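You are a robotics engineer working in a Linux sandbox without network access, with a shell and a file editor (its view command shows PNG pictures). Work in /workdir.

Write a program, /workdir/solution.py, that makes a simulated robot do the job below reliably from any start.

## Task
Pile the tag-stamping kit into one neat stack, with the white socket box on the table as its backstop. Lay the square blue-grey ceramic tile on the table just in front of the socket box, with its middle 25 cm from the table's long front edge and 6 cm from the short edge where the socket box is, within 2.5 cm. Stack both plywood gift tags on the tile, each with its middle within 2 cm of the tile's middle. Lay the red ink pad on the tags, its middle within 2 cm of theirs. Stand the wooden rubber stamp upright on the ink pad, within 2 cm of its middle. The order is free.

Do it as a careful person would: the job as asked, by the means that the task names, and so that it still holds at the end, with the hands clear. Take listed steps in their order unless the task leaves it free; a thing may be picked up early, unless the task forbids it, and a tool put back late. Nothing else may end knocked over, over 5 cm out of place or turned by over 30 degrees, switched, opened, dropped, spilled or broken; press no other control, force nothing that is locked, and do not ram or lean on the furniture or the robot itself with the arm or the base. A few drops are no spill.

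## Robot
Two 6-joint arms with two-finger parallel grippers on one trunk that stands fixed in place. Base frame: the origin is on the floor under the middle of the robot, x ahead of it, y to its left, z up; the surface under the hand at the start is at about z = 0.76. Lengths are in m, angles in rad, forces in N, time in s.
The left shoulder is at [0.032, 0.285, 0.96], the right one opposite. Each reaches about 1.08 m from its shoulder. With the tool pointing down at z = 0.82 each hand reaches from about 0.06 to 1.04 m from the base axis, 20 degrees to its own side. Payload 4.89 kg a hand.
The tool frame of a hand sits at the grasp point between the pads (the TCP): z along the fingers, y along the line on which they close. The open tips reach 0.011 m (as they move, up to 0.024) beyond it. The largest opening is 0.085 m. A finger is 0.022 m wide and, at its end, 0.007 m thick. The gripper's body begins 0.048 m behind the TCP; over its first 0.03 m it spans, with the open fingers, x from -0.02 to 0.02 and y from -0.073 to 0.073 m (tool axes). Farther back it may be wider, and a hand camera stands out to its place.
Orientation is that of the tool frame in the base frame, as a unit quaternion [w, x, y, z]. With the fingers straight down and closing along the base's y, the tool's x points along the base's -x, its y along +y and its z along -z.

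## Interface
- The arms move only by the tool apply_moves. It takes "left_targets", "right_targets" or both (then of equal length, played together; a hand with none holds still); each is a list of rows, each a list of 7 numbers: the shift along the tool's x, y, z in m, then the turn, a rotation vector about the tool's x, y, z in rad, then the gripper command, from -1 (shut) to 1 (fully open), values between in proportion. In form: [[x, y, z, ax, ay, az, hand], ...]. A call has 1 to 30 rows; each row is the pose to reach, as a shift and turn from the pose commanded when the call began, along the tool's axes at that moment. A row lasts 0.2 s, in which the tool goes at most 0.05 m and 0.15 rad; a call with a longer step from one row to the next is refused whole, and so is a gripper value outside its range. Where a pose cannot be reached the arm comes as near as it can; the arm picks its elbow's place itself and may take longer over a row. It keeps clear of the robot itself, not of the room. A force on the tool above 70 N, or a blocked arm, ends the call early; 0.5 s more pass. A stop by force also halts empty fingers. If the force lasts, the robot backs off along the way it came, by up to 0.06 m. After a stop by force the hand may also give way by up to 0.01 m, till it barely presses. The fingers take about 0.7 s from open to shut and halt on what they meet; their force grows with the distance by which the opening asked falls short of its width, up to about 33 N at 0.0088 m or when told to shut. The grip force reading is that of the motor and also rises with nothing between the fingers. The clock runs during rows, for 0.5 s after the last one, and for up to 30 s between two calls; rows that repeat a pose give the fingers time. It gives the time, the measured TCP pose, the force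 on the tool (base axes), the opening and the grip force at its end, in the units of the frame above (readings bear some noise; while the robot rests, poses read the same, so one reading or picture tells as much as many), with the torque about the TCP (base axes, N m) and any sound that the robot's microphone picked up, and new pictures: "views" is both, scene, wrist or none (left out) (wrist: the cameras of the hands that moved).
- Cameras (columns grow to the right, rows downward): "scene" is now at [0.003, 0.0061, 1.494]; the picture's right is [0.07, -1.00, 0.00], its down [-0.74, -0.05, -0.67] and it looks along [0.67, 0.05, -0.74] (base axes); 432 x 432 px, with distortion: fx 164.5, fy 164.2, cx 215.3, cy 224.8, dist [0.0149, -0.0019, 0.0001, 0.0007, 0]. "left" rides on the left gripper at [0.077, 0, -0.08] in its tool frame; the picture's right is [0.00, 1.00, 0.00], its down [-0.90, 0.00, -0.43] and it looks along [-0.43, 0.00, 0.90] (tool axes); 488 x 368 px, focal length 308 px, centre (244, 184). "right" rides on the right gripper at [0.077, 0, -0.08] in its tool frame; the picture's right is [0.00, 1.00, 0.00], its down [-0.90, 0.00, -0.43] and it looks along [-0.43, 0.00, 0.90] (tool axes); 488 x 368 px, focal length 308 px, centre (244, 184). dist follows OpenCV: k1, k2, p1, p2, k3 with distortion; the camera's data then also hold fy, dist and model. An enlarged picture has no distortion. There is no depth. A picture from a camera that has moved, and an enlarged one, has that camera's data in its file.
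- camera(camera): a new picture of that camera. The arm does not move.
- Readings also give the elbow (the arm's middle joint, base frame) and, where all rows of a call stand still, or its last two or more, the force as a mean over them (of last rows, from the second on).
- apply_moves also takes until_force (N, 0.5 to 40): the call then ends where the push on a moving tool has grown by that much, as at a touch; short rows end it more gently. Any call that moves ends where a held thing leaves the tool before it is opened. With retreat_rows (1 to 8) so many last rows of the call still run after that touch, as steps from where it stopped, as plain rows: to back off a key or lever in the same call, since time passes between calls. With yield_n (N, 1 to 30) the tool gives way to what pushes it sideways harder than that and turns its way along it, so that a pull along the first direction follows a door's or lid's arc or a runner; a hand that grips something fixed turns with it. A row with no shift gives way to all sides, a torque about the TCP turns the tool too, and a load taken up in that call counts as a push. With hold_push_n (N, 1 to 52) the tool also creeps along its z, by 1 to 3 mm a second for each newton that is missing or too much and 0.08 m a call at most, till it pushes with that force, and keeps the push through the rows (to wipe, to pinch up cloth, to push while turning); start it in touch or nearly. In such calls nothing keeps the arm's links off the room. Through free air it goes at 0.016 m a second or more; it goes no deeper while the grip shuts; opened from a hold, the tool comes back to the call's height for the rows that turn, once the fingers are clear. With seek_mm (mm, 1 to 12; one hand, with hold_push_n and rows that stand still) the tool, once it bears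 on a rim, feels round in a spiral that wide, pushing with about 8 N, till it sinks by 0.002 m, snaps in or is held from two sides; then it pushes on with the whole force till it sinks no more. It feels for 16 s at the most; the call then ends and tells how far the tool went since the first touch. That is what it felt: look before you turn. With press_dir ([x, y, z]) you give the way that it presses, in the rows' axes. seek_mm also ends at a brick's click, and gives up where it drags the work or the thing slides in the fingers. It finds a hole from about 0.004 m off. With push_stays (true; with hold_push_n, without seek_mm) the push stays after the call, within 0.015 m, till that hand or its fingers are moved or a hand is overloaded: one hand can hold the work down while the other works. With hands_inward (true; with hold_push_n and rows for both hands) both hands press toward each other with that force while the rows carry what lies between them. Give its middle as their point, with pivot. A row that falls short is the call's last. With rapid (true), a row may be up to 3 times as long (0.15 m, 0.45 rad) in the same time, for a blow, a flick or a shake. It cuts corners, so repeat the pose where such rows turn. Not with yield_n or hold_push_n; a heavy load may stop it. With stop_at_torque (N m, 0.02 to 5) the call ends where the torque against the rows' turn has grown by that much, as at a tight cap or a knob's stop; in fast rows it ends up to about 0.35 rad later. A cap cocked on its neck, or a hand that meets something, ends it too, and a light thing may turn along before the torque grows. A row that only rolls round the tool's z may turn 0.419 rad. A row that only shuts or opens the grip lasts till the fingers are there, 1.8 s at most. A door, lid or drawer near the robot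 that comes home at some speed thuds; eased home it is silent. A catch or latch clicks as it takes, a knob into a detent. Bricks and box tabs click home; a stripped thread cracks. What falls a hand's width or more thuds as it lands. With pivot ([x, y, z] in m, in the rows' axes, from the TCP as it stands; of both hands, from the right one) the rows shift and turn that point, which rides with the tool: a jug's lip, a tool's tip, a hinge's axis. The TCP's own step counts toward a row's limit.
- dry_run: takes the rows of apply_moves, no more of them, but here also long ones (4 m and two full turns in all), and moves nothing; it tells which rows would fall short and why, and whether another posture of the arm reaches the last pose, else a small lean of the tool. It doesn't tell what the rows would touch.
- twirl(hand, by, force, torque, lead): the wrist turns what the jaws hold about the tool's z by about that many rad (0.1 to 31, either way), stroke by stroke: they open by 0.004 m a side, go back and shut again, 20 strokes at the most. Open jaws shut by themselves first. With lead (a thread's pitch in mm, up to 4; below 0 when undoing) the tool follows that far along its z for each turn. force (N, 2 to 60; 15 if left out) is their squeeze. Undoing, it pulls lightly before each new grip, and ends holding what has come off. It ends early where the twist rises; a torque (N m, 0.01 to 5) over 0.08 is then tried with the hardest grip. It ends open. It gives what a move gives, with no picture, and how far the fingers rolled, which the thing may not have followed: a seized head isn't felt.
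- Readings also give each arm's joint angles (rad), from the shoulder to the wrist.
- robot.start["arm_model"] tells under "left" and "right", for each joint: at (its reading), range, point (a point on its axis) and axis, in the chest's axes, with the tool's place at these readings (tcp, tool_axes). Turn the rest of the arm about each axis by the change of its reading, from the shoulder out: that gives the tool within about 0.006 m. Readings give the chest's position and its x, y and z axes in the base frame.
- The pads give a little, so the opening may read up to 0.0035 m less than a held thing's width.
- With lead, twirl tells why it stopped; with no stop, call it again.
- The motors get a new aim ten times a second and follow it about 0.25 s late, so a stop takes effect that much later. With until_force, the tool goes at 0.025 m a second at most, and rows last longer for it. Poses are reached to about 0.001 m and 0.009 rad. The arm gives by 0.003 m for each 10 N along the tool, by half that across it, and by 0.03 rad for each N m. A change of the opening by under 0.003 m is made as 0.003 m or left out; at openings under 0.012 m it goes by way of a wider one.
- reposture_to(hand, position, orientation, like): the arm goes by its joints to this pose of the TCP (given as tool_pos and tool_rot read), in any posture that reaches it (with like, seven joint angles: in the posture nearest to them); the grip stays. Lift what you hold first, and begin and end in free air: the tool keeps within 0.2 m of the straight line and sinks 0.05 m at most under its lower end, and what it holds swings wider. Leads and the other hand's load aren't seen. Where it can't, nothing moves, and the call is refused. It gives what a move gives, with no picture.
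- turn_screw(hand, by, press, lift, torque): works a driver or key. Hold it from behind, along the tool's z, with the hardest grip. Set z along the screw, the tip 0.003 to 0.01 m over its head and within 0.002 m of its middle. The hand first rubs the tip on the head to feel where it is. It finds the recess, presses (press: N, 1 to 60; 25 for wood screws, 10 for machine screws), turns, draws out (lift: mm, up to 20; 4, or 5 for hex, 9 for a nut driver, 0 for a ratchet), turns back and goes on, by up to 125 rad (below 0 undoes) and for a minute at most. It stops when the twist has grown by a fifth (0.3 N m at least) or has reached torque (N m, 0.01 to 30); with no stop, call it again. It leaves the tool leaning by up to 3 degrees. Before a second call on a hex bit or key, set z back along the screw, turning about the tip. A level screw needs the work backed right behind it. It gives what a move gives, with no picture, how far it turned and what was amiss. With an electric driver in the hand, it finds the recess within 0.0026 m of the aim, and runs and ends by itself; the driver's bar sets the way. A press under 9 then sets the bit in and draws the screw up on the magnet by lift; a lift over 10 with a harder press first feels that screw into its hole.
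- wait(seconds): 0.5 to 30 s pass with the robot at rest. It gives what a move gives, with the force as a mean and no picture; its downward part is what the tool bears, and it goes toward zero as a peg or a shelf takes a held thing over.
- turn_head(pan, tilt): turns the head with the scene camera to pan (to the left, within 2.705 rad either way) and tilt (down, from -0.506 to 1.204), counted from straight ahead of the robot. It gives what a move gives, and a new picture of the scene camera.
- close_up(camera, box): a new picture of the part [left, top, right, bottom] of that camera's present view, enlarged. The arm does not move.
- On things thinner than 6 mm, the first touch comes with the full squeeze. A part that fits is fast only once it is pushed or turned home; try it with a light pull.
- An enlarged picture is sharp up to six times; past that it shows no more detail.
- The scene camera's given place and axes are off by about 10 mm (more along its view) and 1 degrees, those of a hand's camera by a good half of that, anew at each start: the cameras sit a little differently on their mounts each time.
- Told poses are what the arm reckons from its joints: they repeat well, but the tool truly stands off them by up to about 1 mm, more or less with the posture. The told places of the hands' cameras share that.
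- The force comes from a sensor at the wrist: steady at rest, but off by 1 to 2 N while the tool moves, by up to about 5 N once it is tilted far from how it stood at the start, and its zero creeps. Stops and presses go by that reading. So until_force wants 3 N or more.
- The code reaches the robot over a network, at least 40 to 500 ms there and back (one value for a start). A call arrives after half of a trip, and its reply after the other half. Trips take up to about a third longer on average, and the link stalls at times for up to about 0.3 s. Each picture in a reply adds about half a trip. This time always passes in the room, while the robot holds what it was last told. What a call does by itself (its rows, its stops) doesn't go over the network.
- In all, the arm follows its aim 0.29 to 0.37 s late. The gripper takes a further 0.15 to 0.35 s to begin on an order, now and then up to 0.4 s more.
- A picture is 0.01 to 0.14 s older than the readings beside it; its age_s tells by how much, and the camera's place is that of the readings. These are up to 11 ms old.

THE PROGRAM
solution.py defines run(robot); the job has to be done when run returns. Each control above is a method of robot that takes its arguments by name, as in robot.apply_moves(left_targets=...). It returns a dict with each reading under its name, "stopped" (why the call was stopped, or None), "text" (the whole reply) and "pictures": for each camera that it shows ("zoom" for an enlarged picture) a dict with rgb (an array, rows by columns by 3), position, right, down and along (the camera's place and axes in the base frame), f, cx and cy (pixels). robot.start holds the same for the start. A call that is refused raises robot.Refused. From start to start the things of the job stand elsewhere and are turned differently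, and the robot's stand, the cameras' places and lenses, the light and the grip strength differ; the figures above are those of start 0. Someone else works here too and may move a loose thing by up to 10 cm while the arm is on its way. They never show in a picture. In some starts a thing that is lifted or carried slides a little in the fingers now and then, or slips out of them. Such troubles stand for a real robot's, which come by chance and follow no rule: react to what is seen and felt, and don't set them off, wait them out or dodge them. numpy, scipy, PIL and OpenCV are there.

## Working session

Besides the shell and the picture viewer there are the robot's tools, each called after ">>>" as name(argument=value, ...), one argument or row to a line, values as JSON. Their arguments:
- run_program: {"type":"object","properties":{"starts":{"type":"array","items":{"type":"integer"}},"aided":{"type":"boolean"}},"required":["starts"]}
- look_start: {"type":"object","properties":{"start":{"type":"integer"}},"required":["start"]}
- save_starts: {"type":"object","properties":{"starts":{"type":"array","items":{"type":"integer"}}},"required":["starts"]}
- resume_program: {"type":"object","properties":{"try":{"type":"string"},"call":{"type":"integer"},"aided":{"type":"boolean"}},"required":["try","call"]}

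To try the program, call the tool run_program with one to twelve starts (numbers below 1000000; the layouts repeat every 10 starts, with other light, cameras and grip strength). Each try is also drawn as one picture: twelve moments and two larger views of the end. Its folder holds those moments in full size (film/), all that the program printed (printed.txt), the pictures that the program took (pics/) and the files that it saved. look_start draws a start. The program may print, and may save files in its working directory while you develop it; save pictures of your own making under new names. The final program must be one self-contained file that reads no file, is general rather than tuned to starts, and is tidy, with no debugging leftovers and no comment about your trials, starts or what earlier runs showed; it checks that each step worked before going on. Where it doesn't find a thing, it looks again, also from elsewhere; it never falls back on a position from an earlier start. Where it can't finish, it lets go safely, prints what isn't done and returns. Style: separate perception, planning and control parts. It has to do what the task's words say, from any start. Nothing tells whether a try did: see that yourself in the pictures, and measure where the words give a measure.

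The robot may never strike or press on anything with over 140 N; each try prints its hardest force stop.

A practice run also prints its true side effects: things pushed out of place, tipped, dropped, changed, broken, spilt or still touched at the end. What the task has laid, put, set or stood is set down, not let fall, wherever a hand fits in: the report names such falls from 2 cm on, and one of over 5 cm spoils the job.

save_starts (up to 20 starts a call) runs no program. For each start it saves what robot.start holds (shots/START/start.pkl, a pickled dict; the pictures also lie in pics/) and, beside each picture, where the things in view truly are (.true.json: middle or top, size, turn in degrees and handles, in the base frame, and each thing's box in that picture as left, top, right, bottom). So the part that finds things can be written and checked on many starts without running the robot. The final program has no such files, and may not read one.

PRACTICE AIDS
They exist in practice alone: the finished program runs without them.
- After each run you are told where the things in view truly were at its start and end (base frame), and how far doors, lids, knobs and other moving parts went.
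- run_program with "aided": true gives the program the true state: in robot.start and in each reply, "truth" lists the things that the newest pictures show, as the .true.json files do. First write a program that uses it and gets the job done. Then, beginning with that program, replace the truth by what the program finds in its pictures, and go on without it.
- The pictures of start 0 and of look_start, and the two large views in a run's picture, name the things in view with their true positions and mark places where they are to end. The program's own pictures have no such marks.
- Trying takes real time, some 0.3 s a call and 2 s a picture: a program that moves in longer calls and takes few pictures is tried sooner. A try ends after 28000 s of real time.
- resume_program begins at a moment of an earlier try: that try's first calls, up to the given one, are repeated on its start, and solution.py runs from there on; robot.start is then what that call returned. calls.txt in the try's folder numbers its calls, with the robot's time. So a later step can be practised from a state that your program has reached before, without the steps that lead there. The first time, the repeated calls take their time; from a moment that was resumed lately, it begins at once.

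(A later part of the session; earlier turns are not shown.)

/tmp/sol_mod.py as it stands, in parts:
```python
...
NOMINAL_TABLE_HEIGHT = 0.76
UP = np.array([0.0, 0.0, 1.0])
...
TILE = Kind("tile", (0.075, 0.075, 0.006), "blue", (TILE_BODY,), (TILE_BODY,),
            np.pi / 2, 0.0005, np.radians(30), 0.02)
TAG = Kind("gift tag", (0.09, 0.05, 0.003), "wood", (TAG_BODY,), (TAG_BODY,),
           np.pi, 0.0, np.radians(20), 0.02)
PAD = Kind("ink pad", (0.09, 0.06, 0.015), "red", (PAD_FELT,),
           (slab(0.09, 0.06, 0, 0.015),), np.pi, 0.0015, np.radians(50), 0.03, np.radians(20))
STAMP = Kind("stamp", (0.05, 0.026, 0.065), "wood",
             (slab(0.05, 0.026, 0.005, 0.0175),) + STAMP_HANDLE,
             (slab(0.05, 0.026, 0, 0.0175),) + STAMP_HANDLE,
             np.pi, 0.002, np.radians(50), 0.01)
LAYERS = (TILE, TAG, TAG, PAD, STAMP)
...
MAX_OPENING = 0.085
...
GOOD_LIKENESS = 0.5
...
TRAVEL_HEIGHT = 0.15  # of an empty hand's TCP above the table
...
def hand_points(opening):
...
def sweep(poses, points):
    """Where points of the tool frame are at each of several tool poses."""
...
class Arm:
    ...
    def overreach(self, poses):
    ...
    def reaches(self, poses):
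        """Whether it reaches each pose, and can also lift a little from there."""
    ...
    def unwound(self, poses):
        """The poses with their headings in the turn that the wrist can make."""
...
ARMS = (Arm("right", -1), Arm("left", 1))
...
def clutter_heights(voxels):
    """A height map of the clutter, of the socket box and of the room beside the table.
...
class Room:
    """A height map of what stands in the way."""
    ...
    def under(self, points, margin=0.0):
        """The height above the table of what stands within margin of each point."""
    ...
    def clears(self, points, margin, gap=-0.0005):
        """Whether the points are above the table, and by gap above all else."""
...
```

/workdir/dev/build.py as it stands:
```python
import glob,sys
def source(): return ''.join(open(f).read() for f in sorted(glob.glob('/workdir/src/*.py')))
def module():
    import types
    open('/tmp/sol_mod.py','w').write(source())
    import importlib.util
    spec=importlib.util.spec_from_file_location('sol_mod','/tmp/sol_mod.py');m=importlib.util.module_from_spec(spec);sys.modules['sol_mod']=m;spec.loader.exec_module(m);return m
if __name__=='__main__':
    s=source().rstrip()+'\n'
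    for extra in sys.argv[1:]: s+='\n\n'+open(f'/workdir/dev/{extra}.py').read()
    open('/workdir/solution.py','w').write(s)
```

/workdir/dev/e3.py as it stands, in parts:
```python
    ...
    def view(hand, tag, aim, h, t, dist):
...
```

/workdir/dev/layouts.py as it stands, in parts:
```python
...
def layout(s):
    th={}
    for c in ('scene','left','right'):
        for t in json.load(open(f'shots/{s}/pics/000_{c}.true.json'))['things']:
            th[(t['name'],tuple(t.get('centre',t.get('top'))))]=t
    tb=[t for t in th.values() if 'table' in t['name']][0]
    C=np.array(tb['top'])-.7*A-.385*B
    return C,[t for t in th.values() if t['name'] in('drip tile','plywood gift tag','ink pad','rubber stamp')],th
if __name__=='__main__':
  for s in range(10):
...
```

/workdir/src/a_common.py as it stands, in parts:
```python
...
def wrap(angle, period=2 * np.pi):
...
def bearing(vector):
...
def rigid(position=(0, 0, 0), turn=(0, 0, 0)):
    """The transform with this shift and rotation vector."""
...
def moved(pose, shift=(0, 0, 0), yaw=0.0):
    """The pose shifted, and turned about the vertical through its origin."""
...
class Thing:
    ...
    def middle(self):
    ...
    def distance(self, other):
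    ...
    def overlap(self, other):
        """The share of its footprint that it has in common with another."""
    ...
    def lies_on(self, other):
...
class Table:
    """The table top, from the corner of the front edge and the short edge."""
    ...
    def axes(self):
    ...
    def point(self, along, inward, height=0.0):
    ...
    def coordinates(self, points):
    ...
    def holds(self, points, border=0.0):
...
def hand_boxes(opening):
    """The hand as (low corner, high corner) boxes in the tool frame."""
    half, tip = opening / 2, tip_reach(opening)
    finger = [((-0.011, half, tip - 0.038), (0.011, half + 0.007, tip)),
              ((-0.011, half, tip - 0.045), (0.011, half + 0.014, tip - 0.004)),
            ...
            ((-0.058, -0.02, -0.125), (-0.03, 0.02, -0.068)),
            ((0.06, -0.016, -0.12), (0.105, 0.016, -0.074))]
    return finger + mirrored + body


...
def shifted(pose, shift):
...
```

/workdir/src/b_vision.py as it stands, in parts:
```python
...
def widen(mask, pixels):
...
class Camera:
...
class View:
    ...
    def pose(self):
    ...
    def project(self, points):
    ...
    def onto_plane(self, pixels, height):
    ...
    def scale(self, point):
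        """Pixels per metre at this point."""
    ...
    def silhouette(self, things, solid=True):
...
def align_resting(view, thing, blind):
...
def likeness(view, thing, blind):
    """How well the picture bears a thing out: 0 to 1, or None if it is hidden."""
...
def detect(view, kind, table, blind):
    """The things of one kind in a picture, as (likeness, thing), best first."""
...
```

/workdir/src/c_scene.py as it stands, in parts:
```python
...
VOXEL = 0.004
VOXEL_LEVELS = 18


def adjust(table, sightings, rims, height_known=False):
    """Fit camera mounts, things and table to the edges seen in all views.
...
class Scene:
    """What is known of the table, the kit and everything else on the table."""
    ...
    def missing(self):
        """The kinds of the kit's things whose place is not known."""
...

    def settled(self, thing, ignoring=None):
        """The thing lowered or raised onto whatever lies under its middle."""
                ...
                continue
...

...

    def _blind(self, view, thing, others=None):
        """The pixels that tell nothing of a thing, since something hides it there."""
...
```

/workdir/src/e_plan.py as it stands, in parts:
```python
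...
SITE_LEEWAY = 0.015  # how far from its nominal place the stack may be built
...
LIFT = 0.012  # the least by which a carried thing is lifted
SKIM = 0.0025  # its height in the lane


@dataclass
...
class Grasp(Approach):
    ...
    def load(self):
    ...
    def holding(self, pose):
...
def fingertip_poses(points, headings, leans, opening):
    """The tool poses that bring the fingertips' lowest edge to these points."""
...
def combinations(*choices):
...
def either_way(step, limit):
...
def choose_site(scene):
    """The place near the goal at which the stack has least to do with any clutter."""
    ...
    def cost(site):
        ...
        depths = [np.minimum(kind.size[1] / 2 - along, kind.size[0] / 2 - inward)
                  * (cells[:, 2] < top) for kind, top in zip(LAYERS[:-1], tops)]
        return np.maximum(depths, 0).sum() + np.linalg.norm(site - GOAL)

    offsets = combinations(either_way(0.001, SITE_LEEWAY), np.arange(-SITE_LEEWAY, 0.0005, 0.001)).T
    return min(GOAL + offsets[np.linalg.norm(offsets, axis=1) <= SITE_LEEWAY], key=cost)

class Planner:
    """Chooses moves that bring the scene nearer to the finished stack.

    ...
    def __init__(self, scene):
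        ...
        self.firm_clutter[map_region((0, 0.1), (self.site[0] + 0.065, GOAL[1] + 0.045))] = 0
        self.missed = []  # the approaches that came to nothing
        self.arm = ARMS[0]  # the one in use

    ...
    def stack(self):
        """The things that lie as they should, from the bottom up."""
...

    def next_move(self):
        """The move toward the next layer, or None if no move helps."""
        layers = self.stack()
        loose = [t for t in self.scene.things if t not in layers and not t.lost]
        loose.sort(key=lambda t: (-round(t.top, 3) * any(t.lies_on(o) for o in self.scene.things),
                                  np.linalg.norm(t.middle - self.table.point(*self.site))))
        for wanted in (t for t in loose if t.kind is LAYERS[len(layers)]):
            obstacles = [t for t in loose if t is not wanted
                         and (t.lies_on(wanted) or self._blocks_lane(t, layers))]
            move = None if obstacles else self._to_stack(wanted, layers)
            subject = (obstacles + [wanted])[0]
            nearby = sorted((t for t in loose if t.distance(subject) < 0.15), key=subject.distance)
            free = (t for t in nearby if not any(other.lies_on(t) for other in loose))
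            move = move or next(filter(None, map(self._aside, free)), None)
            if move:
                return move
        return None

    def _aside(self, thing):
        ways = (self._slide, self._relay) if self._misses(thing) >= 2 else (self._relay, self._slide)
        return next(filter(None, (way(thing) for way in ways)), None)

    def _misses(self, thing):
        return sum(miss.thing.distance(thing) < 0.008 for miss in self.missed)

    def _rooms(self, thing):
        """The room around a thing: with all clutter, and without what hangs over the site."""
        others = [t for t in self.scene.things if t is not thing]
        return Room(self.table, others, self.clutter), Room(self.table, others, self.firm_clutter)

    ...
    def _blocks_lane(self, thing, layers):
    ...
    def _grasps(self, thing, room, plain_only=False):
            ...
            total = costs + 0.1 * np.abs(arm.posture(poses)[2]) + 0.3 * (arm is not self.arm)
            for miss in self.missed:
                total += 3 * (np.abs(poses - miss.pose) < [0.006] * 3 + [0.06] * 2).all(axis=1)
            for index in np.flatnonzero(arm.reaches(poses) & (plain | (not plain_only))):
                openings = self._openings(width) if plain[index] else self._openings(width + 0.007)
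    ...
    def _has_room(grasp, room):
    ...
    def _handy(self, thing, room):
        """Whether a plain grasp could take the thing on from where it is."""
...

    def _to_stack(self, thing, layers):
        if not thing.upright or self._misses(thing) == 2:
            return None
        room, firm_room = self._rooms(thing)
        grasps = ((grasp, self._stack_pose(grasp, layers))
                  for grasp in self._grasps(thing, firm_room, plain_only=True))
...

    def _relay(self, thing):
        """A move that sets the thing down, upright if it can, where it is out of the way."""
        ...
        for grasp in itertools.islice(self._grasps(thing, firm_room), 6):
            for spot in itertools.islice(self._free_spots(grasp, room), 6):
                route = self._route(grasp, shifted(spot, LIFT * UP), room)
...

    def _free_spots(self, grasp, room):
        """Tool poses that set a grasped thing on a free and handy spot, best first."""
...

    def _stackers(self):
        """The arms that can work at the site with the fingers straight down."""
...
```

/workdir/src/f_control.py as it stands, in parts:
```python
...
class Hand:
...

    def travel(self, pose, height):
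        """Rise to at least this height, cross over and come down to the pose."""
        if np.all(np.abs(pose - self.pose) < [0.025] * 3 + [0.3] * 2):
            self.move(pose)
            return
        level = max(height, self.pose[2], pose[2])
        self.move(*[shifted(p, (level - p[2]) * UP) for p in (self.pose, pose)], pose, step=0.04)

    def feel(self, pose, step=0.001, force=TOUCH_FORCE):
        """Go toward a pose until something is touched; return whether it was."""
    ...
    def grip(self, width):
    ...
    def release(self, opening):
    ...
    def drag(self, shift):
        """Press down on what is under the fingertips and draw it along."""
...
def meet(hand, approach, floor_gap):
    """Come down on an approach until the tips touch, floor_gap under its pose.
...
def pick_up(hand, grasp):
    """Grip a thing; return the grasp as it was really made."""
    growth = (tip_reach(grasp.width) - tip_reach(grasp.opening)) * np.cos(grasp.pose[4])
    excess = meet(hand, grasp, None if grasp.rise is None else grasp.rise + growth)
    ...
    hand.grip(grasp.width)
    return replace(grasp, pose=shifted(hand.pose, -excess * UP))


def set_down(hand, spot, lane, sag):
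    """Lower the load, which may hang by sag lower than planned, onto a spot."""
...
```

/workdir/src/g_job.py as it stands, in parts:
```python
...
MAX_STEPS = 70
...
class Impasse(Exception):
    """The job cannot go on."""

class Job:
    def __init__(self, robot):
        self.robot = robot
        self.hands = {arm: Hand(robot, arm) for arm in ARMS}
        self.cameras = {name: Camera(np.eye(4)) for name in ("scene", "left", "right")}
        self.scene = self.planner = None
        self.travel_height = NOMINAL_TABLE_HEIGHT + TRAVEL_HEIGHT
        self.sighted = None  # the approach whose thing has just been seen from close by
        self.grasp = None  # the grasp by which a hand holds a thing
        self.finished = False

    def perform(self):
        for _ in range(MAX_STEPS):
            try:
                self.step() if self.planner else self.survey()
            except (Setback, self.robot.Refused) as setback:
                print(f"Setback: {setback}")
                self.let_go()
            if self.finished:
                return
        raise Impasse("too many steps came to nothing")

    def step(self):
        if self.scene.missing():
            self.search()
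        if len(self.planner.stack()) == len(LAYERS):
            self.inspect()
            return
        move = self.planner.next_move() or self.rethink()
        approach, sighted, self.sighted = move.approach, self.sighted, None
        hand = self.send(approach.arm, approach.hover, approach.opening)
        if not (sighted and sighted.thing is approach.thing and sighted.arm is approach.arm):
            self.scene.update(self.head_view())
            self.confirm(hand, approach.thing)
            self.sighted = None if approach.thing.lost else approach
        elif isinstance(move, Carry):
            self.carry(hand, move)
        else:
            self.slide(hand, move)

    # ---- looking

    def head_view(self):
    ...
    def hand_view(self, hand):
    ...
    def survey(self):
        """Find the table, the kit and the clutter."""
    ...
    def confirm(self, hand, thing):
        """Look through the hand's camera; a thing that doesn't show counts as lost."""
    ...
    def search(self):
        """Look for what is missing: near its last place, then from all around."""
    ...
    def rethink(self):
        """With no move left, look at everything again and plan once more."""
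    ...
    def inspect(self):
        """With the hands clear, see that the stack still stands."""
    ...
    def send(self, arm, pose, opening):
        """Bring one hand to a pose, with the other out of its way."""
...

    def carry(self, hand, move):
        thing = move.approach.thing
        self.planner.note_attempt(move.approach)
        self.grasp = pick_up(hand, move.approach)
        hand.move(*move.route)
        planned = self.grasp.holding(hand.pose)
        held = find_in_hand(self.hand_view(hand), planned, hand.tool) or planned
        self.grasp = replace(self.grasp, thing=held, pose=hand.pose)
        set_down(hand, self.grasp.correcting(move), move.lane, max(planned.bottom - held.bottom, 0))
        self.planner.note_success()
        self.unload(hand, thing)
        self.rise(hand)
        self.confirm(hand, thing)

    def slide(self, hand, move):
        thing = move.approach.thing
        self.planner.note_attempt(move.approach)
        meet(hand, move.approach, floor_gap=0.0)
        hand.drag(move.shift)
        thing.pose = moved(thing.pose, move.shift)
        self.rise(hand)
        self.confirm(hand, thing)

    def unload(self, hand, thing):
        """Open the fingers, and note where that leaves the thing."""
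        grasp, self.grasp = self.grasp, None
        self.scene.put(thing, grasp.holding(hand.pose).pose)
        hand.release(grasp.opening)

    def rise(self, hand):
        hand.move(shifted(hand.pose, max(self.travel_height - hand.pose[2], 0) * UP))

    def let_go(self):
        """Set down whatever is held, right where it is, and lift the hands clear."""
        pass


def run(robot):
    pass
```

```bash
cd /workdir && python3 - <<'E'
p='src/e_plan.py';s=open(p).read()
a=s.index("    def next_move(self):");b=s.index("    def _rooms(self, thing):")
s=s[:a]+'''    def next_move(self):
        """The move toward the next layer, or None if no move helps."""
        layers = self.stack()
        loose = [t for t in self.scene.things if t not in layers and not t.lost]
        loose.sort(key=lambda t: np.linalg.norm(t.middle - self.table.point(*self.site)))
        uncovered = [t for t in loose if not any(other.lies_on(t) for other in loose)]
        for wanted in (t for t in loose if t.kind is LAYERS[len(layers)]):
            obstacles = [t for t in loose if t is not wanted
                         and (t.lies_on(wanted) or self._blocks_lane(t, layers))]
            subject = (obstacles + [wanted])[0]
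            for thing in sorted(uncovered, key=subject.distance):
                ways = [self._relay, self._slide]
                if thing is wanted and not obstacles:
                    ways.insert(0, self._to_stack)
                if self._tries(thing) % 3 == 2:
                    ways.reverse()
                move = thing.distance(subject) < 0.13 and next(
                    filter(None, (way(thing) for way in ways)), None)
                if move:
                    return move
        return None

    def note_attempt(self, approach):
        self.attempts.append((approach.thing.middle, approach.pose))

    def _tries(self, thing):
        return sum(np.linalg.norm(place - thing.middle) < 0.008 for place, _ in self.attempts)

'''+s[b:]
s=s.replace("""        self.missed = []  # the approaches that came to nothing
""","""        self.attempts = []  # the thing's place and the tool's pose of each move begun
""")
s=s.replace("""            for miss in self.missed:
                total += 3 * (np.abs(poses - miss.pose) < [0.006] * 3 + [0.06] * 2).all(axis=1)
""","""            for _, tried in self.attempts:
                total += 3 * (np.abs(poses - tried) < [0.006] * 3 + [0.06] * 2).all(axis=1)
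""")
s=s.replace("""    def _to_stack(self, thing, layers):
        if not thing.upright or self._misses(thing) == 2:
            return None
        room, firm_room = self._rooms(thing)
""","""    def _to_stack(self, thing):
        if not thing.upright:
            return None
        layers = self.stack()
        room, firm_room = self._rooms(thing)
""")
s=s.replace('''class Planner:
''','''def bare_spot(scene, arm):
    """A tool pose just above a part of the table with nothing on it."""
    table = scene.table
    room = Room(table, scene.things, clutter_heights(scene.clutter))
    along, inward, turns = combinations(np.arange(0.08, 0.4, 0.02), np.arange(0.06, 0.26, 0.02),
                                        (0, np.pi / 2))
    points = table.corner + np.c_[along, inward, 0 * along] @ table.axes
    poses = arm.unwound(fingertip_poses(points, bearing(table.inward) + turns, 0 * turns, MAX_OPENING))
    crowding = np.mean(~room.clears(sweep(poses, hand_points(MAX_OPENING)), 0.02, gap=0.01), axis=1)
    costs = 1000 * crowding + 1000 * ~arm.reaches(poses) + np.hypot(along - 0.15, inward - 0.15)
    return shifted(poses[np.argmin(costs)], 0.015 * UP)


class Planner:
''')
open(p,'w').write(s)

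p='src/f_control.py';s=open(p).read()
s=s.replace('''    def travel(self, pose, height):
        """Rise to at least this height, cross over and come down to the pose."""
        if np.all(np.abs(pose - self.pose) < [0.025] * 3 + [0.3] * 2):
            self.move(pose)
            return
        level = max(height, self.pose[2], pose[2])
        self.move(*[shifted(p, (level - p[2]) * UP) for p in (self.pose, pose)], pose, step=0.04)
''','''    def travel(self, pose, height, opening):
        """Rise to at least this height, cross over and come down to the pose."""
        change, self.opening = np.abs(pose - self.pose), opening
        if np.any(change > [0.025] * 3 + [0.3] * 2):
            level = max(height, self.pose[2], pose[2])
            self.move(*[shifted(p, (level - p[2]) * UP) for p in (self.pose, pose)], pose, step=0.04)
        elif change.max() > 0.02 or abs(self.width - opening) > 0.002:
            self.move(pose)
''')
s=s.replace('''    """Grip a thing; return the grasp as it was really made."""
''','')
s=s.replace('''    return replace(grasp, pose=shifted(hand.pose, -excess * UP))
''','')
open(p,'w').write(s)

p='src/c_scene.py';s=open(p).read()
a=s.index("    def settled(self, thing, ignoring=None):");b=s.index("    def _blind(self, view, thing, others=None):")
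s=s[:a]+'''    def put(self, thing, pose):
        """Note that a thing was let go at this pose, above all that is there."""
        axis = pose[:3, np.argmax(np.abs(pose[2, :3]))]
        axis = axis * np.sign(axis[2])
        turn = np.cross(axis, UP) / np.sinc(np.arccos(min(axis[2], 1)) / np.pi)
        level = rigid(turn=turn) @ pose
        level[:3, 3] = pose[:3, 3]
        thing.pose = self._rested(replace(thing, pose=level), self._others(thing)).pose

    def update(self, view):
        """Bring the kit's poses up to date; return the things that the view shows."""
        seen, gone = [], []
        for thing in sorted(self.things, key=lambda t: -t.top):
            if any(other.lies_on(thing) and thing.overlap(other) > 0.8 for other in seen):
                continue
            blind = self._blind(view, thing, ignoring=gone)
            fit = align_resting(view, thing, blind)
            score = likeness(view, fit, blind)
            if score is not None and score >= GOOD_LIKENESS:
                seen.append(thing)
                if view.scale(fit.middle) > CLOSE_VIEW or fit.distance(thing) > 0.006:
                    thing.pose = fit.pose
                thing.lost = False
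            elif score is not None:
                gone.append(thing)
        for kind in (STAMP, PAD, TAG, TILE):
            self._relocate(view, kind, seen, gone)
        for thing in sorted(self.things, key=lambda t: t.bottom):
            lower = [other for other in self.things if other.bottom < thing.bottom - 0.001]
            thing.pose = self._rested(thing, lower).pose
        return seen

    def _relocate(self, view, kind, seen, gone):
        """Give any thing that shows in a new place to one that has left its own."""
        mine = [t for t in self.things if t.kind is kind]
        candidates = [t for t in mine if t not in seen or any(t.lies_on(twin) for twin in mine)]
        unknown = LAYERS.count(kind) - len(mine)
        if not candidates and not unknown:
            return
        hiding = [t for t in seen
                  if t.kind.colour == kind.colour or LAYERS.index(t.kind) > LAYERS.index(kind)]
        blind = view.blind[kind] | widen(view.silhouette(hiding), 2)
        for _, found in detect(view, kind, self.table, blind):
            options = [t for t in candidates if t.lost or t.distance(found) < MAX_DISPLACEMENT]
            thing = min(options, default=None, key=lambda t: (
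                not (t.lost or t in gone), -round(t.top, 3), t.distance(found)))
            if unknown and not (thing and thing.distance(found) < 0.02):
                thing, unknown = found, unknown - 1
                self.things.append(thing)
            elif thing is None:
                continue
            else:
                candidates.remove(thing)
            lower = [t for t in self._others(thing)
                     if thing.lost or LAYERS.index(t.kind) <= LAYERS.index(kind)]
            rested = self._rested(found, lower)
            shift = view.onto_plane(view.project(found.middle), rested.middle[2]) - rested.middle
            thing.pose = align_resting(view, replace(rested, pose=moved(rested.pose, shift)), blind).pose
            thing.lost = False
            seen.append(thing)

    def _others(self, thing):
        return [other for other in self.things if other is not thing and not other.lost]

    def _rested(self, thing, lower):
        """The thing at rest on the highest of the lower things under its middle."""
        spot = tuple(thing.middle[:2])
        floor = max((other.top for other in lower if other.kind is not STAMP
                     and cv2.pointPolygonTest(other.footprint, spot, False) > 0),
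                    default=self.table.height)
        return replace(thing, pose=moved(thing.pose, (floor - thing.bottom) * UP))

    def _blind(self, view, thing, ignoring=()):
        """The pixels that tell nothing of a thing, since something hides it there."""
        higher = [other for other in self._others(thing)
                  if other not in ignoring and other.top > thing.top + 0.001]
        return view.blind[thing.kind] | widen(view.silhouette(higher), 2)


'''
s=s.replace("VOXEL_LEVELS = 18\n","VOXEL_LEVELS = 18\nCLOSE_VIEW = 1000  # pixels per metre from which one view measures better than the survey\nMAX_DISPLACEMENT = 0.16  # by which a thing may have been moved between two looks\n")
open(p,'w').write(s)

p='src/g_job.py';s=open(p).read()
a=s.index("class Job:");b=s.index("    # ---- looking")
s=s[:a]+'''class Job:
    def __init__(self, robot):
        self.robot = robot
        self.hands = {arm: Hand(robot, arm) for arm in ARMS}
        self.cameras = {name: Camera(np.eye(4)) for name in ("scene", "left", "right")}
        self.scene = self.planner = None
        self.travel_height = NOMINAL_TABLE_HEIGHT + TRAVEL_HEIGHT
        self.sighted = None  # the approach whose thing has just been seen from close by
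        self.engaged = None  # the approach that a hand has begun and not yet left
        self.grip = None  # the held thing's pose in the tool frame
        self.finished = False

    def perform(self):
        for _ in range(MAX_STEPS):
            try:
                self.let_go()
                if self.planner is None:
                    self.survey()
                self.step()
            except (Setback, self.robot.Refused) as setback:
                print(f"Setback: {setback}")
            if self.finished:
                return
        raise Impasse("too many steps came to nothing")

    def step(self):
        """Look at the thing that is to be moved next or, having seen it, move it."""
        if self.scene.missing():
            self.search()
        if len(self.planner.stack()) == len(LAYERS):
            self.inspect()
            return
        move = self.planner.next_move() or self.rethink()
        approach, sighted, self.sighted = move.approach, self.sighted, None
        hand = self.send(approach.arm, approach.hover, approach.opening)
        if sighted and sighted.thing is approach.thing and sighted.arm is approach.arm:
            self.engaged = approach
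            self.planner.note_attempt(approach)
            (self.carry if isinstance(move, Carry) else self.slide)(hand, move)
            self.disengage(hand)
            self.confirm(hand, approach.thing)
        else:
            self.scene.update(self.head_view())
            self.confirm(hand, approach.thing)
            self.sighted = None if approach.thing.lost else approach

'''+s[b:]
a=s.index("    def carry(self, hand, move):")
s=s[:a]+'''    def carry(self, hand, move):
        grasp = move.approach
        pick_up(hand, grasp)
        self.grip = grasp.grip
        hand.move(*move.route)
        planned = replace(grasp.thing, pose=hand.tool @ self.grip)
        held = find_in_hand(self.hand_view(hand), planned, hand.tool) or planned
        self.grip = np.linalg.inv(hand.tool) @ held.pose
        error = held.pose[:2, 3] - planned.pose[:2, 3]
        spot = move.spot - np.r_[error, 0, wrap(held.yaw - planned.yaw), 0]
        set_down(hand, spot, move.lane, sag=max(planned.bottom - held.bottom, 0))

    def slide(self, hand, move):
        thing = move.approach.thing
        meet(hand, move.approach, floor_gap=0.0)
        hand.drag(move.shift)
        thing.pose = moved(thing.pose, move.shift)

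    def disengage(self, hand):
        """Open the fingers, note where that leaves their load, and lift them clear."""
        if self.grip is not None:
            self.scene.put(self.engaged.thing, hand.tool @ self.grip)
            self.grip = None
        hand.release(self.engaged.opening)
        hand.move(shifted(hand.pose, max(self.travel_height - hand.pose[2], 0) * UP))
        self.engaged = None

    def let_go(self):
        """Leave a move that was broken off: set down any load right where it is."""
        if self.engaged is None:
            return
        hand, thing = self.hands[self.engaged.arm], self.engaged.thing
        if hand.loaded and hand.holds:
            hand.feel(shifted(hand.pose, (self.scene.table.height - hand.pose[2]) * UP), step=0.002)
        self.disengage(hand)
        self.confirm(hand, thing)

    def withdraw(self):
        """Let go safely and take both hands away."""
        for action in (self.let_go, self.let_go, self.park):
            try:
                action()
            except (Setback, self.robot.Refused) as setback:
                print(f"Setback: {setback}")

    def left_to_do(self):
        done = len(self.planner.stack()) if self.planner else 0
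        return [kind.name for kind in LAYERS[done:]]


def run(robot):
    job = Job(robot)
    try:
        job.perform()
        print("The kit is stacked.")
    except Impasse as impasse:
        job.withdraw()
        print(f"Stopped because {impasse}. Not on the stack: {', '.join(job.left_to_do())}.")
'''
open(p,'w').write(s)
E
cat > dev/debug.py <<'E'
# ---- development recorder
import pickle, time
_run = run
_NAMES = {'tile': 'drip tile', 'gift tag': 'plywood gift tag', 'ink pad': 'ink pad', 'stamp': 'rubber stamp'}
class _Proxy:
    def __init__(s, robot):
        s._r = robot; s.Refused = robot.Refused; s.start = robot.start
        s.log = [dict(name='start', kw={}, r={k: v for k, v in robot.start.items()})]
        s.truth = []
    def __getattr__(s, name):
        f = getattr(s._r, name)
        def call(**kw):
            r = f(**kw)
            s.log.append(dict(name=name, kw=kw, r=dict(r)))
            if r.get('pictures'): s.truth = r.get('truth') or []
            st = r.get('stopped')
            if st and 'as was asked' not in st: print('  #%d STOP' % (len(s.log) - 1), st[:200])
            return r
        return call
def _loc(scene, p): return '(%.3f %.3f %.3f)' % tuple(scene.table.coordinates(np.array(p)))
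def _err(t):
    c = [x for x in _P.truth if x['name'] == _NAMES[t.kind.name]]
    if not c: return ''
    x = min(c, key=lambda x: np.linalg.norm(x['centre'] - t.middle))
    return 'e%s,%.0f t%s' % (((t.middle - x['centre']) * 1000).round().astype(int), np.degrees(wrap(t.yaw - np.radians(x['yaw']), t.kind.period)), x.get('tilt'))
_update = Scene.update
def _upd(self, view):
    before = {id(t): t.middle for t in self.things}
    seen = _update(self, view)
    out = []
    for t in self.things:
        d = np.linalg.norm(t.middle - before.get(id(t), 0 * UP))
        if d > 0.004 or (t in seen and view.scale(t.middle) > CLOSE_VIEW and _P.truth):
            out.append('%s%s %s' % (t.kind.name[-4:], (' MOVED %.0f to %s' % (d * 1000, _loc(self, t.middle))) if d > .004 else '', _err(t)))
    if out: print('  #%d' % (len(_P.log) - 1), ' | '.join(out))
    return seen
Scene.update = _upd
_fih = find_in_hand
def find_in_hand(view, thing, tool):
    f = _fih(view, thing, tool)
    if f is None: print('  #%d in hand: not found' % (len(_P.log) - 1), _err(thing))
    else: print('  #%d in hand' % (len(_P.log) - 1), (tool[:3, :3].T @ (f.middle - thing.middle) * 1000).round(1), np.degrees(wrap(f.yaw - thing.yaw)).round(), _err(f))
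    return f
def _wrap_move(name):
    f = getattr(Job, name)
    def g(self, hand, move):
        a = move.approach
        d = '%s %s %s %s h%.0f l%.0f o%.0f' % (name, a.arm.side, a.thing.kind.name, _loc(self.scene, a.thing.middle), np.degrees(a.pose[3]), np.degrees(a.pose[4]), a.opening * 1000)
        if name == 'carry': d += ' off%.0f -> %s%s h%.0f z%.3f' % (a.grip[0, 3] * 1000, 'STACK' if move.lane is not None else '', _loc(self.scene, a.holding(move.spot).middle), np.degrees(move.spot[3]), max(a.holding(p).bottom for p in move.route) - self.scene.table.height)
        else: d += ' by %s' % (move.shift @ self.scene.table.axes.T).round(3)
        print('#%d' % len(_P.log), d)
        f(self, hand, move)
        if name == 'carry': print('  down dz %.1f' % ((hand.pose[2] - move.spot[2]) * 1000))
    setattr(Job, name, g)
_wrap_move('carry'); _wrap_move('slide')
_survey = Job.survey
def _sv(self):
    _survey(self)
    _P.truth = [t for e in _P.log for t in e['r'].get('truth') or []]
    print('survey z %.4f site %s corner %s' % (self.scene.table.height, self.planner.site.round(3), self.scene.table.corner[:2].round(4)), ' | '.join('%s%s %s' % (t.kind.name[-4:], _loc(self.scene, t.middle), _err(t)) for t in self.scene.things))
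    pickle.dump((self.scene.table.__dict__, self.scene.clutter, [(t.kind.name, t.pose) for t in self.scene.things], {k: c.__dict__ for k, c in self.cameras.items()}), open('scene.pkl', 'wb'))
Job.survey = _sv
def run(robot):
    global _P
    _P = _Proxy(robot)
    try: _run(_P)
    finally:
        print('calls', len(_P.log), 'cpu %.0f' % time.process_time())
        if not getattr(robot, 'replay', False): pickle.dump(_P.log, open('log.pkl', 'wb'))
E
cat > dev/t_plan.py <<'E'
"""Plan whole jobs offline on true layouts, with the clutter of a logged survey."""
import sys,pickle,time,os,numpy as np
from build import module
from layouts import layout,A,B
S=module()
K={'drip tile':S.TILE,'plywood gift tag':S.TAG,'ink pad':S.PAD,'rubber stamp':S.STAMP}
def clutter():
    if not os.path.exists('/tmp/clut.pkl'):
        import t_survey
        L,cams,sc,views=t_survey.survey('004_start0');pickle.dump(sc.clutter,open('/tmp/clut.pkl','wb'))
    return pickle.load(open('/tmp/clut.pkl','rb'))
def scene(s):
    C,T,_=layout(s);C[2]=.76
    sc=S.Scene(S.Table(C,A,B));sc.clutter=clutter()
    sc.things=[S.Thing(K[t['name']],S.rigid((*t['centre'][:2],.76),(0,0,np.radians(t['yaw'])))) for t in T]
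    return sc
def play(sc,verbose=True):
    P=S.Planner(sc);loc=lambda p:'(%.3f %.3f)'%tuple(sc.table.coordinates(p)[:2]);n=0
    while len(P.stack())<5 and n<14:
        t0=time.time();m=P.next_move();n+=1
        if m is None: return None
        a=m.approach;P.arm=a.arm
        d='  %4.1fs %s %s %s h%.0f l%.0f o%.0f'%(time.time()-t0,a.arm.side,a.thing.kind.name,loc(a.thing.middle),np.degrees(a.pose[3]),np.degrees(a.pose[4]),a.opening*1000)
        if isinstance(m,S.Carry):
            d+=' off%.0f -> %s%s h%.0f z%.3f via %s'%(a.grip[0,3]*1000,'STACK' if m.lane is not None else '',loc(a.holding(m.spot).middle),np.degrees(m.spot[3]),max(a.holding(p).bottom for p in m.route)-.76,loc(m.route[-2][:3]))
            sc.put(a.thing,a.holding(m.spot).pose)
        else:
            d+=' slide %s'%(m.shift@sc.table.axes.T).round(3);a.thing.pose=S.moved(a.thing.pose,m.shift)
        if verbose: print(d)
    return n if len(P.stack())==5 else None
if __name__=='__main__':
    for s in map(int,sys.argv[1:]):
        sc=scene(s);print(s,'site',S.choose_site(sc).round(3));print(' moves',play(sc))
E
python3 dev/t_plan.py 0 1 2 3 4 5 6 7 8 9
```

```text
004_start0 coarse [ 0.0053 -0.0027  0.    ] [0.707 0.707 0.   ] [ 0.707 -0.707  0.   ] 4.3
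  z 0.7652 tile [-0.8 -0.1  5.2] 0.1 | gift tag [-1.  -0.2  5.7] 0.1 | gift tag [-2.4 -1.   5.7] 0.1 | ink pad [1.4 0.2 5.7] -0.1 | stamp [-1.1 -1.1  5.7] 0.1 15.3
   [-0.0013  0.0006  0.    ] 45.01 tile [-0.4  0.4  0. ] -0.0 | gift tag [-0.5  0.1  0.5] 0.2 | gift tag [-1.9 -1.   0.5] 0.3 | ink pad [0.6 0.3 0.5] -0.2 | stamp [-0.7 -0.5  0.5] 0.1 17.3
0 site [0.045 0.25 ]
   0.1s right gift tag (0.060 0.157) h45 l0 o68 off0 -> (0.140 0.090) h135 z0.016 via (0.100 0.123)
   1.0s right tile (0.240 0.095) h45 l0 o85 off0 -> STACK(0.045 0.250) h-45 z0.028 via (0.200 0.050)
   0.1s right gift tag (0.044 0.064) h45 l0 o68 off0 -> STACK(0.045 0.250) h-45 z0.018 via (0.044 0.064)
   0.2s right gift tag (0.140 0.090) h-45 l0 o68 off0 -> STACK(0.045 0.250) h-45 z0.021 via (0.100 0.130)
   0.2s left ink pad (0.487 0.239) h-145 l-30 o85 off-3 -> (0.440 0.150) h-145 z0.016 via (0.500 0.210)
   1.1s left ink pad (0.440 0.150) h45 l0 o78 off0 -> STACK(0.045 0.250) h-45 z0.024 via (0.150 0.050)
   0.5s left stamp (0.187 0.179) h45 l0 o44 off0 -> STACK(0.045 0.250) h-45 z0.039 via (0.050 0.170)
 moves 7
1 site [0.045 0.25 ]
   0.7s right tile (0.240 0.083) h45 l0 o85 off0 -> STACK(0.045 0.250) h-45 z0.016 via (0.045 0.198)
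   0.1s right gift tag (0.085 0.116) h45 l0 o68 off0 -> STACK(0.045 0.250) h-45 z0.018 via (0.085 0.116)
   0.2s right gift tag (0.173 0.179) h45 l0 o68 off0 -> STACK(0.045 0.250) h-45 z0.021 via (0.150 0.170)
   1.0s left ink pad (0.486 0.189) h25 l45 o85 off7 -> (0.200 0.170) h25 z0.042 via (0.300 0.050)
   0.3s right ink pad (0.200 0.170) h45 l0 o78 off0 -> STACK(0.045 0.250) h-45 z0.024 via (0.150 0.170)
   0.7s left stamp (0.303 0.181) h45 l15 o44 off1 -> STACK(0.045 0.250) h-45 z0.039 via (0.050 0.170)
 moves 6
2 site [0.045 0.25 ]
   1.0s left tile (0.414 0.121) h-45 l0 o85 off0 -> STACK(0.045 0.250) h-45 z0.028 via (0.450 0.130)
   0.2s left gift tag (0.090 0.058) h45 l0 o68 off0 -> STACK(0.045 0.250) h-45 z0.018 via (0.090 0.058)
 moves None
3 site [0.045 0.25 ]
   0.4s right gift tag (0.072 0.173) h45 l0 o68 off0 -> (0.220 0.070) h-45 z0.028 via (0.220 0.070)
   1.3s left tile (0.318 0.098) h-45 l-5 o85 off-0 -> STACK(0.045 0.250) h135 z0.028 via (0.100 0.130)
   0.1s right gift tag (0.111 0.043) h45 l0 o68 off0 -> STACK(0.045 0.250) h-45 z0.018 via (0.111 0.043)
   0.3s right gift tag (0.220 0.070) h-45 l0 o68 off0 -> STACK(0.045 0.250) h-45 z0.021 via (0.100 0.090)
   0.2s right ink pad (0.185 0.178) h45 l0 o78 off0 -> STACK(0.045 0.250) h-45 z0.024 via (0.150 0.170)
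   0.8s right stamp (0.343 0.165) h45 l20 o44 off-7 -> STACK(0.045 0.250) h-45 z0.039 via (0.100 0.130)
 moves 6
4 site [0.045 0.25 ]
   1.0s left tile (0.425 0.120) h-45 l5 o85 off0 -> STACK(0.045 0.250) h-45 z0.028 via (0.050 0.050)
   0.2s right gift tag (0.159 0.150) h45 l0 o68 off0 -> STACK(0.045 0.250) h-45 z0.018 via (0.100 0.130)
   2.2s right gift tag (0.275 0.275) h45 l10 o68 off0 -> STACK(0.045 0.250) h-45 z0.090 via (0.150 0.170)
 moves None
5 site [0.045 0.25 ]
   0.5s right tile (0.240 0.081) h45 l0 o85 off0 -> STACK(0.045 0.250) h-45 z0.016 via (0.200 0.170)
   0.1s right gift tag (0.106 0.139) h45 l0 o68 off0 -> STACK(0.045 0.250) h-45 z0.018 via (0.106 0.139)
   0.1s right gift tag (0.073 0.049) h45 l0 o68 off0 -> STACK(0.045 0.250) h-45 z0.021 via (0.073 0.049)
   0.9s right ink pad (0.357 0.077) h45 l5 o78 off0 -> STACK(0.045 0.250) h-45 z0.024 via (0.100 0.130)
   0.7s right stamp (0.263 0.290) h45 l0 o44 off0 -> STACK(0.045 0.250) h-45 z0.039 via (0.050 0.170)
 moves 5
6 site [0.045 0.25 ]
   0.3s right gift tag (0.095 0.162) h-15 l0 o40 slide [0.    0.025 0.   ]
   0.1s right gift tag (0.095 0.187) h45 l0 o68 off0 -> (0.220 0.230) h45 z0.016 via (0.157 0.208)
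   0.0s right tile (0.240 0.142) h-45 l0 o85 off0 -> STACK(0.045 0.250) h-45 z0.016 via (0.143 0.170)
   0.1s right gift tag (0.084 0.109) h45 l0 o68 off0 -> STACK(0.045 0.250) h-45 z0.018 via (0.084 0.109)
   0.3s right gift tag (0.220 0.230) h45 l0 o68 off0 -> STACK(0.045 0.250) h-45 z0.021 via (0.150 0.170)
   1.5s left ink pad (0.462 0.203) h25 l40 o85 off27 -> (0.240 0.210) h25 z0.090 via (0.350 0.170)
   0.3s right ink pad (0.240 0.210) h45 l0 o78 off0 -> STACK(0.045 0.250) h-45 z0.024 via (0.150 0.170)
   0.6s right stamp (0.270 0.051) h45 l0 o44 off0 -> STACK(0.045 0.250) h-45 z0.039 via (0.100 0.130)
 moves 8
7 site [0.045 0.25 ]
   0.5s left stamp (0.107 0.170) h45 l0 o44 off0 -> (0.360 0.050) h0 z0.016 via (0.200 0.050)
   0.1s right tile (0.240 0.120) h45 l5 o85 off0 -> STACK(0.045 0.250) h-45 z0.016 via (0.150 0.130)
   0.2s right gift tag (0.186 0.212) h45 l0 o68 off0 -> STACK(0.045 0.250) h-45 z0.018 via (0.150 0.170)
   0.1s right gift tag (0.086 0.044) h45 l0 o68 off0 -> STACK(0.045 0.250) h-45 z0.021 via (0.086 0.044)
   1.4s left ink pad (0.522 0.087) h45 l25 o78 off3 -> STACK(0.045 0.250) h-45 z0.028 via (0.550 0.090)
   0.9s left stamp (0.360 0.050) h-0 l-10 o44 off-1 -> STACK(0.045 0.250) h135 z0.039 via (0.100 0.130)
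 moves 6
8 site [0.045 0.25 ]
   0.6s right gift tag (0.099 0.071) h45 l0 o68 off0 -> (0.080 0.090) h45 z0.016 via (0.089 0.081)
   0.6s right gift tag (0.080 0.090) h45 l0 o68 off0 -> (0.100 0.090) h45 z0.016 via (0.090 0.090)
   0.6s right gift tag (0.100 0.090) h45 l0 o68 off0 -> (0.080 0.090) h45 z0.016 via (0.090 0.090)
   0.6s right gift tag (0.080 0.090) h45 l0 o68 off0 -> (0.100 0.090) h45 z0.016 via (0.090 0.090)
   0.6s right gift tag (0.100 0.090) h45 l0 o68 off0 -> (0.080 0.090) h45 z0.016 via (0.090 0.090)
   0.7s right gift tag (0.080 0.090) h45 l0 o68 off0 -> (0.100 0.090) h45 z0.016 via (0.090 0.090)
   0.8s right gift tag (0.100 0.090) h45 l0 o68 off0 -> (0.080 0.090) h45 z0.016 via (0.090 0.090)
   0.8s right gift tag (0.080 0.090) h45 l0 o68 off0 -> (0.100 0.090) h45 z0.016 via (0.090 0.090)
   0.8s right gift tag (0.100 0.090) h45 l0 o68 off0 -> (0.080 0.090) h45 z0.016 via (0.090 0.090)
   0.8s right gift tag (0.080 0.090) h45 l0 o68 off0 -> (0.100 0.090) h45 z0.016 via (0.090 0.090)
   0.7s right gift tag (0.100 0.090) h45 l0 o68 off0 -> (0.080 0.090) h45 z0.016 via (0.090 0.090)
   0.6s right gift tag (0.080 0.090) h45 l0 o68 off0 -> (0.100 0.090) h45 z0.016 via (0.090 0.090)
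   0.6s right gift tag (0.100 0.090) h45 l0 o68 off0 -> (0.080 0.090) h45 z0.016 via (0.090 0.090)
   0.7s right gift tag (0.080 0.090) h45 l0 o68 off0 -> (0.100 0.090) h45 z0.016 via (0.090 0.090)
 moves None
9 site [0.045 0.25 ]
   0.3s right gift tag (0.066 0.176) h45 l0 o68 off-0 -> (0.200 0.210) h45 z0.042 via (0.133 0.193)
   1.2s right tile (0.240 0.082) h45 l0 o85 off0 -> STACK(0.045 0.250) h-45 z0.016 via (0.300 0.210)
   0.1s right gift tag (0.053 0.114) h45 l0 o68 off0 -> STACK(0.045 0.250) h-45 z0.018 via (0.053 0.114)
   0.5s right gift tag (0.200 0.210) h45 l0 o68 off0 -> STACK(0.045 0.250) h-45 z0.042 via (0.050 0.170)
   0.2s left ink pad (0.605 0.157) h25 l45 o85 off-0 -> (0.260 0.090) h-20 z0.016 via (0.583 0.153)
   1.0s right ink pad (0.260 0.090) h-0 l0 o78 off0 -> STACK(0.045 0.250) h-45 z0.042 via (0.300 0.210)
   0.4s right stamp (0.158 0.125) h45 l0 o44 off0 -> STACK(0.045 0.250) h-45 z0.039 via (0.158 0.125)
 moves 7
```

```bash
cd /workdir && python3 - <<'E'
p='src/e_plan.py';s=open(p).read()
a=s.index("    def next_move(self):");b=s.index("    def note_attempt(")
s=s[:a]+'''    def next_move(self):
        """The move toward the next layer, or None if no move helps."""
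        return next(filter(None, self._moves()), None)

    def _moves(self):
        layers = self.stack()
        loose = [t for t in self.scene.things if t not in layers and not t.lost]
        loose.sort(key=lambda t: np.linalg.norm(t.middle - self.table.point(*self.site)))
        uncovered = [t for t in loose if not any(other.lies_on(t) for other in loose)]
        for wanted in (t for t in loose if t.kind is LAYERS[len(layers)]):
            subject = next((t for t in loose if t is not wanted and self._blocks_lane(t, layers)),
                           wanted)
            if subject in uncovered:
                ways = [self._to_stack] * (subject is wanted) + [self._relay, self._slide]
                for way in reversed(ways) if self._tries(subject) % 3 == 2 else ways:
                    yield way(subject)
            for thing in sorted(uncovered, key=subject.distance):
                if thing is not subject and thing.distance(subject) < ELBOW_ROOM:
                    yield self._relay(thing, shunning=subject)

'''+s[b:]
s=s.replace("SKIM = 0.0025  # its height in the lane\n","SKIM = 0.0025  # its height in the lane\nELBOW_ROOM = 0.12  # within which one thing may hinder the grasp of another\n")
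s=s.replace("    def _relay(self, thing):","    def _relay(self, thing, shunning=None):")
s=s.replace("self._free_spots(grasp, room), 6)","self._free_spots(grasp, room, shunning), 6)")
a=s.index("    def _free_spots(self");b=s.index("    def _stackers(")
s=s[:a]+'''    def _free_spots(self, grasp, room, shunning):
        """Tool poses that set a grasped thing on a free and handy spot, best first."""
        thing, lean = grasp.thing, grasp.pose[4]
        height = thing.pose[2, 3] - thing.bottom
        if grasp.plain and not thing.upright:
            lean, height = lean - np.sign(lean) * np.pi / 2, 0.0
        along, inward, turns = combinations(np.arange(0.06, 0.5, 0.02), np.arange(0.05, 0.3, 0.02),
                                            either_way(np.pi / 4, np.pi))
        feet = self.table.corner + np.c_[along, inward, 0 * along + height] @ self.table.axes
        poses = grasp.setting(feet, grasp.pose[3] + turns, lean)
        loads = sweep(poses, grasp.load)
        margin = 0.03 if thing.kind is STAMP else 0.017
        local = self.table.coordinates(loads)[..., :2] - self.site
        in_lane = (local[..., 0] < 0.04 + 2 * margin) & (local[..., 1] > -0.075 - 2 * margin)
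        good = self.table.holds(loads, 0.02) & ~in_lane & (room.under(loads, margin) == 0)
        way = np.linalg.norm(feet - thing.middle, axis=1)
        good = good.all(axis=1) & (way > 0.03) & grasp.arm.reaches(poses)
        if shunning:
            good &= np.linalg.norm(feet - shunning.middle, axis=1) > ELBOW_ROOM + 0.01
        upright = np.c_[feet + 0.02 * UP, 0 * feet[:, :2]]
        stretch = np.min([arm.overreach(upright) for arm in self._stackers()], axis=0)
        costs = (way + 0.5 * np.linalg.norm(feet - self.table.point(*self.site), axis=1)
                 + 0.04 * np.abs(poses[:, 3] - grasp.pose[3]) + 10 * np.maximum(stretch + 0.02, 0)
                 + 0.5 * np.mean(room.under(loads, 2 * margin) > 0, axis=1))
        for pose in poses[good][np.argsort(costs[good])][:300]:
            setting = replace(grasp, thing=grasp.holding(pose), pose=pose)
            if self._has_room(setting, room) and self._handy(setting.thing, room):
                yield pose

'''+s[b:]
s=s.replace("for kind, top in zip(LAYERS[:-1], tops)]","for kind, top in zip(LAYERS, tops)]")
s=s.replace("np.arange(-SITE_LEEWAY, 0.0005, 0.001)","np.arange(-SITE_LEEWAY, -0.0055, 0.001)")
open(p,'w').write(s)
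p='src/a_common.py';s=open(p).read()
s=s.replace("((0.06, -0.016, -0.12), (0.105, 0.016, -0.074))","((0.052, -0.024, -0.128), (0.113, 0.024, -0.066))")
open(p,'w').write(s)
E
python3 dev/t_plan.py 8 6 9 && python3 dev/build.py debug && wc -l solution.py
```

```text
8 site [0.048 0.241]
   3.1s left stamp (0.075 0.183) h45 l0 o44 off0 -> (0.480 0.050) h45 z0.028 via (0.200 0.050)
   0.1s right tile (0.240 0.096) h45 l0 o85 off0 -> STACK(0.048 0.241) h-45 z0.016 via (0.144 0.142)
   0.4s right gift tag (0.216 0.212) h45 l5 o68 off0 -> STACK(0.048 0.241) h-45 z0.018 via (0.150 0.170)
   0.2s right gift tag (0.099 0.071) h45 l0 o68 off0 -> STACK(0.048 0.241) h-45 z0.021 via (0.100 0.090)
   1.0s left ink pad (0.373 0.087) h45 l-5 o78 off-0 -> STACK(0.048 0.241) h135 z0.024 via (0.100 0.130)
   1.8s left stamp (0.480 0.050) h45 l5 o44 off0 -> STACK(0.048 0.241) h-45 z0.039 via (0.050 0.170)
 moves 6
6 site [0.048 0.241]
   0.6s right gift tag (0.095 0.162) h-15 l0 o40 slide [0.    0.025 0.   ]
   0.2s right gift tag (0.095 0.187) h45 l0 o68 off0 -> (0.220 0.250) h0 z0.016 via (0.157 0.218)
   0.1s right tile (0.240 0.142) h-45 l0 o85 off0 -> STACK(0.048 0.241) h-45 z0.016 via (0.150 0.170)
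   0.1s right gift tag (0.084 0.109) h45 l0 o68 off0 -> STACK(0.048 0.241) h-45 z0.018 via (0.084 0.109)
   0.5s right gift tag (0.220 0.250) h-0 l0 o68 off0 -> STACK(0.048 0.241) h-45 z0.021 via (0.100 0.170)
   2.1s left ink pad (0.462 0.203) h25 l40 o85 off27 -> (0.240 0.170) h25 z0.090 via (0.400 0.170)
   0.4s right ink pad (0.240 0.170) h45 l0 o78 off0 -> STACK(0.048 0.241) h-45 z0.024 via (0.150 0.170)
   0.7s right stamp (0.270 0.051) h45 l0 o44 off0 -> STACK(0.048 0.241) h-45 z0.039 via (0.050 0.170)
 moves 8
9 site [0.048 0.241]
   0.3s right gift tag (0.066 0.176) h45 l0 o68 off-0 -> (0.200 0.210) h45 z0.042 via (0.133 0.193)
   1.3s right tile (0.240 0.082) h45 l0 o85 off0 -> STACK(0.048 0.241) h-45 z0.028 via (0.250 0.210)
   0.1s right gift tag (0.053 0.114) h45 l0 o68 off0 -> STACK(0.048 0.241) h-45 z0.018 via (0.053 0.114)
   0.6s right gift tag (0.200 0.210) h45 l0 o68 off0 -> STACK(0.048 0.241) h-45 z0.028 via (0.200 0.210)
   2.2s left ink pad (0.605 0.157) h-155 l-45 o85 off0 -> (0.240 0.230) h-155 z0.090 via (0.300 0.170)
   0.8s right ink pad (0.240 0.230) h45 l0 o78 off-0 -> STACK(0.048 0.241) h-45 z0.042 via (0.200 0.210)
   0.4s right stamp (0.158 0.125) h45 l0 o44 off0 -> STACK(0.048 0.241) h-45 z0.039 via (0.050 0.170)
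 moves 7
1827 solution.py
```

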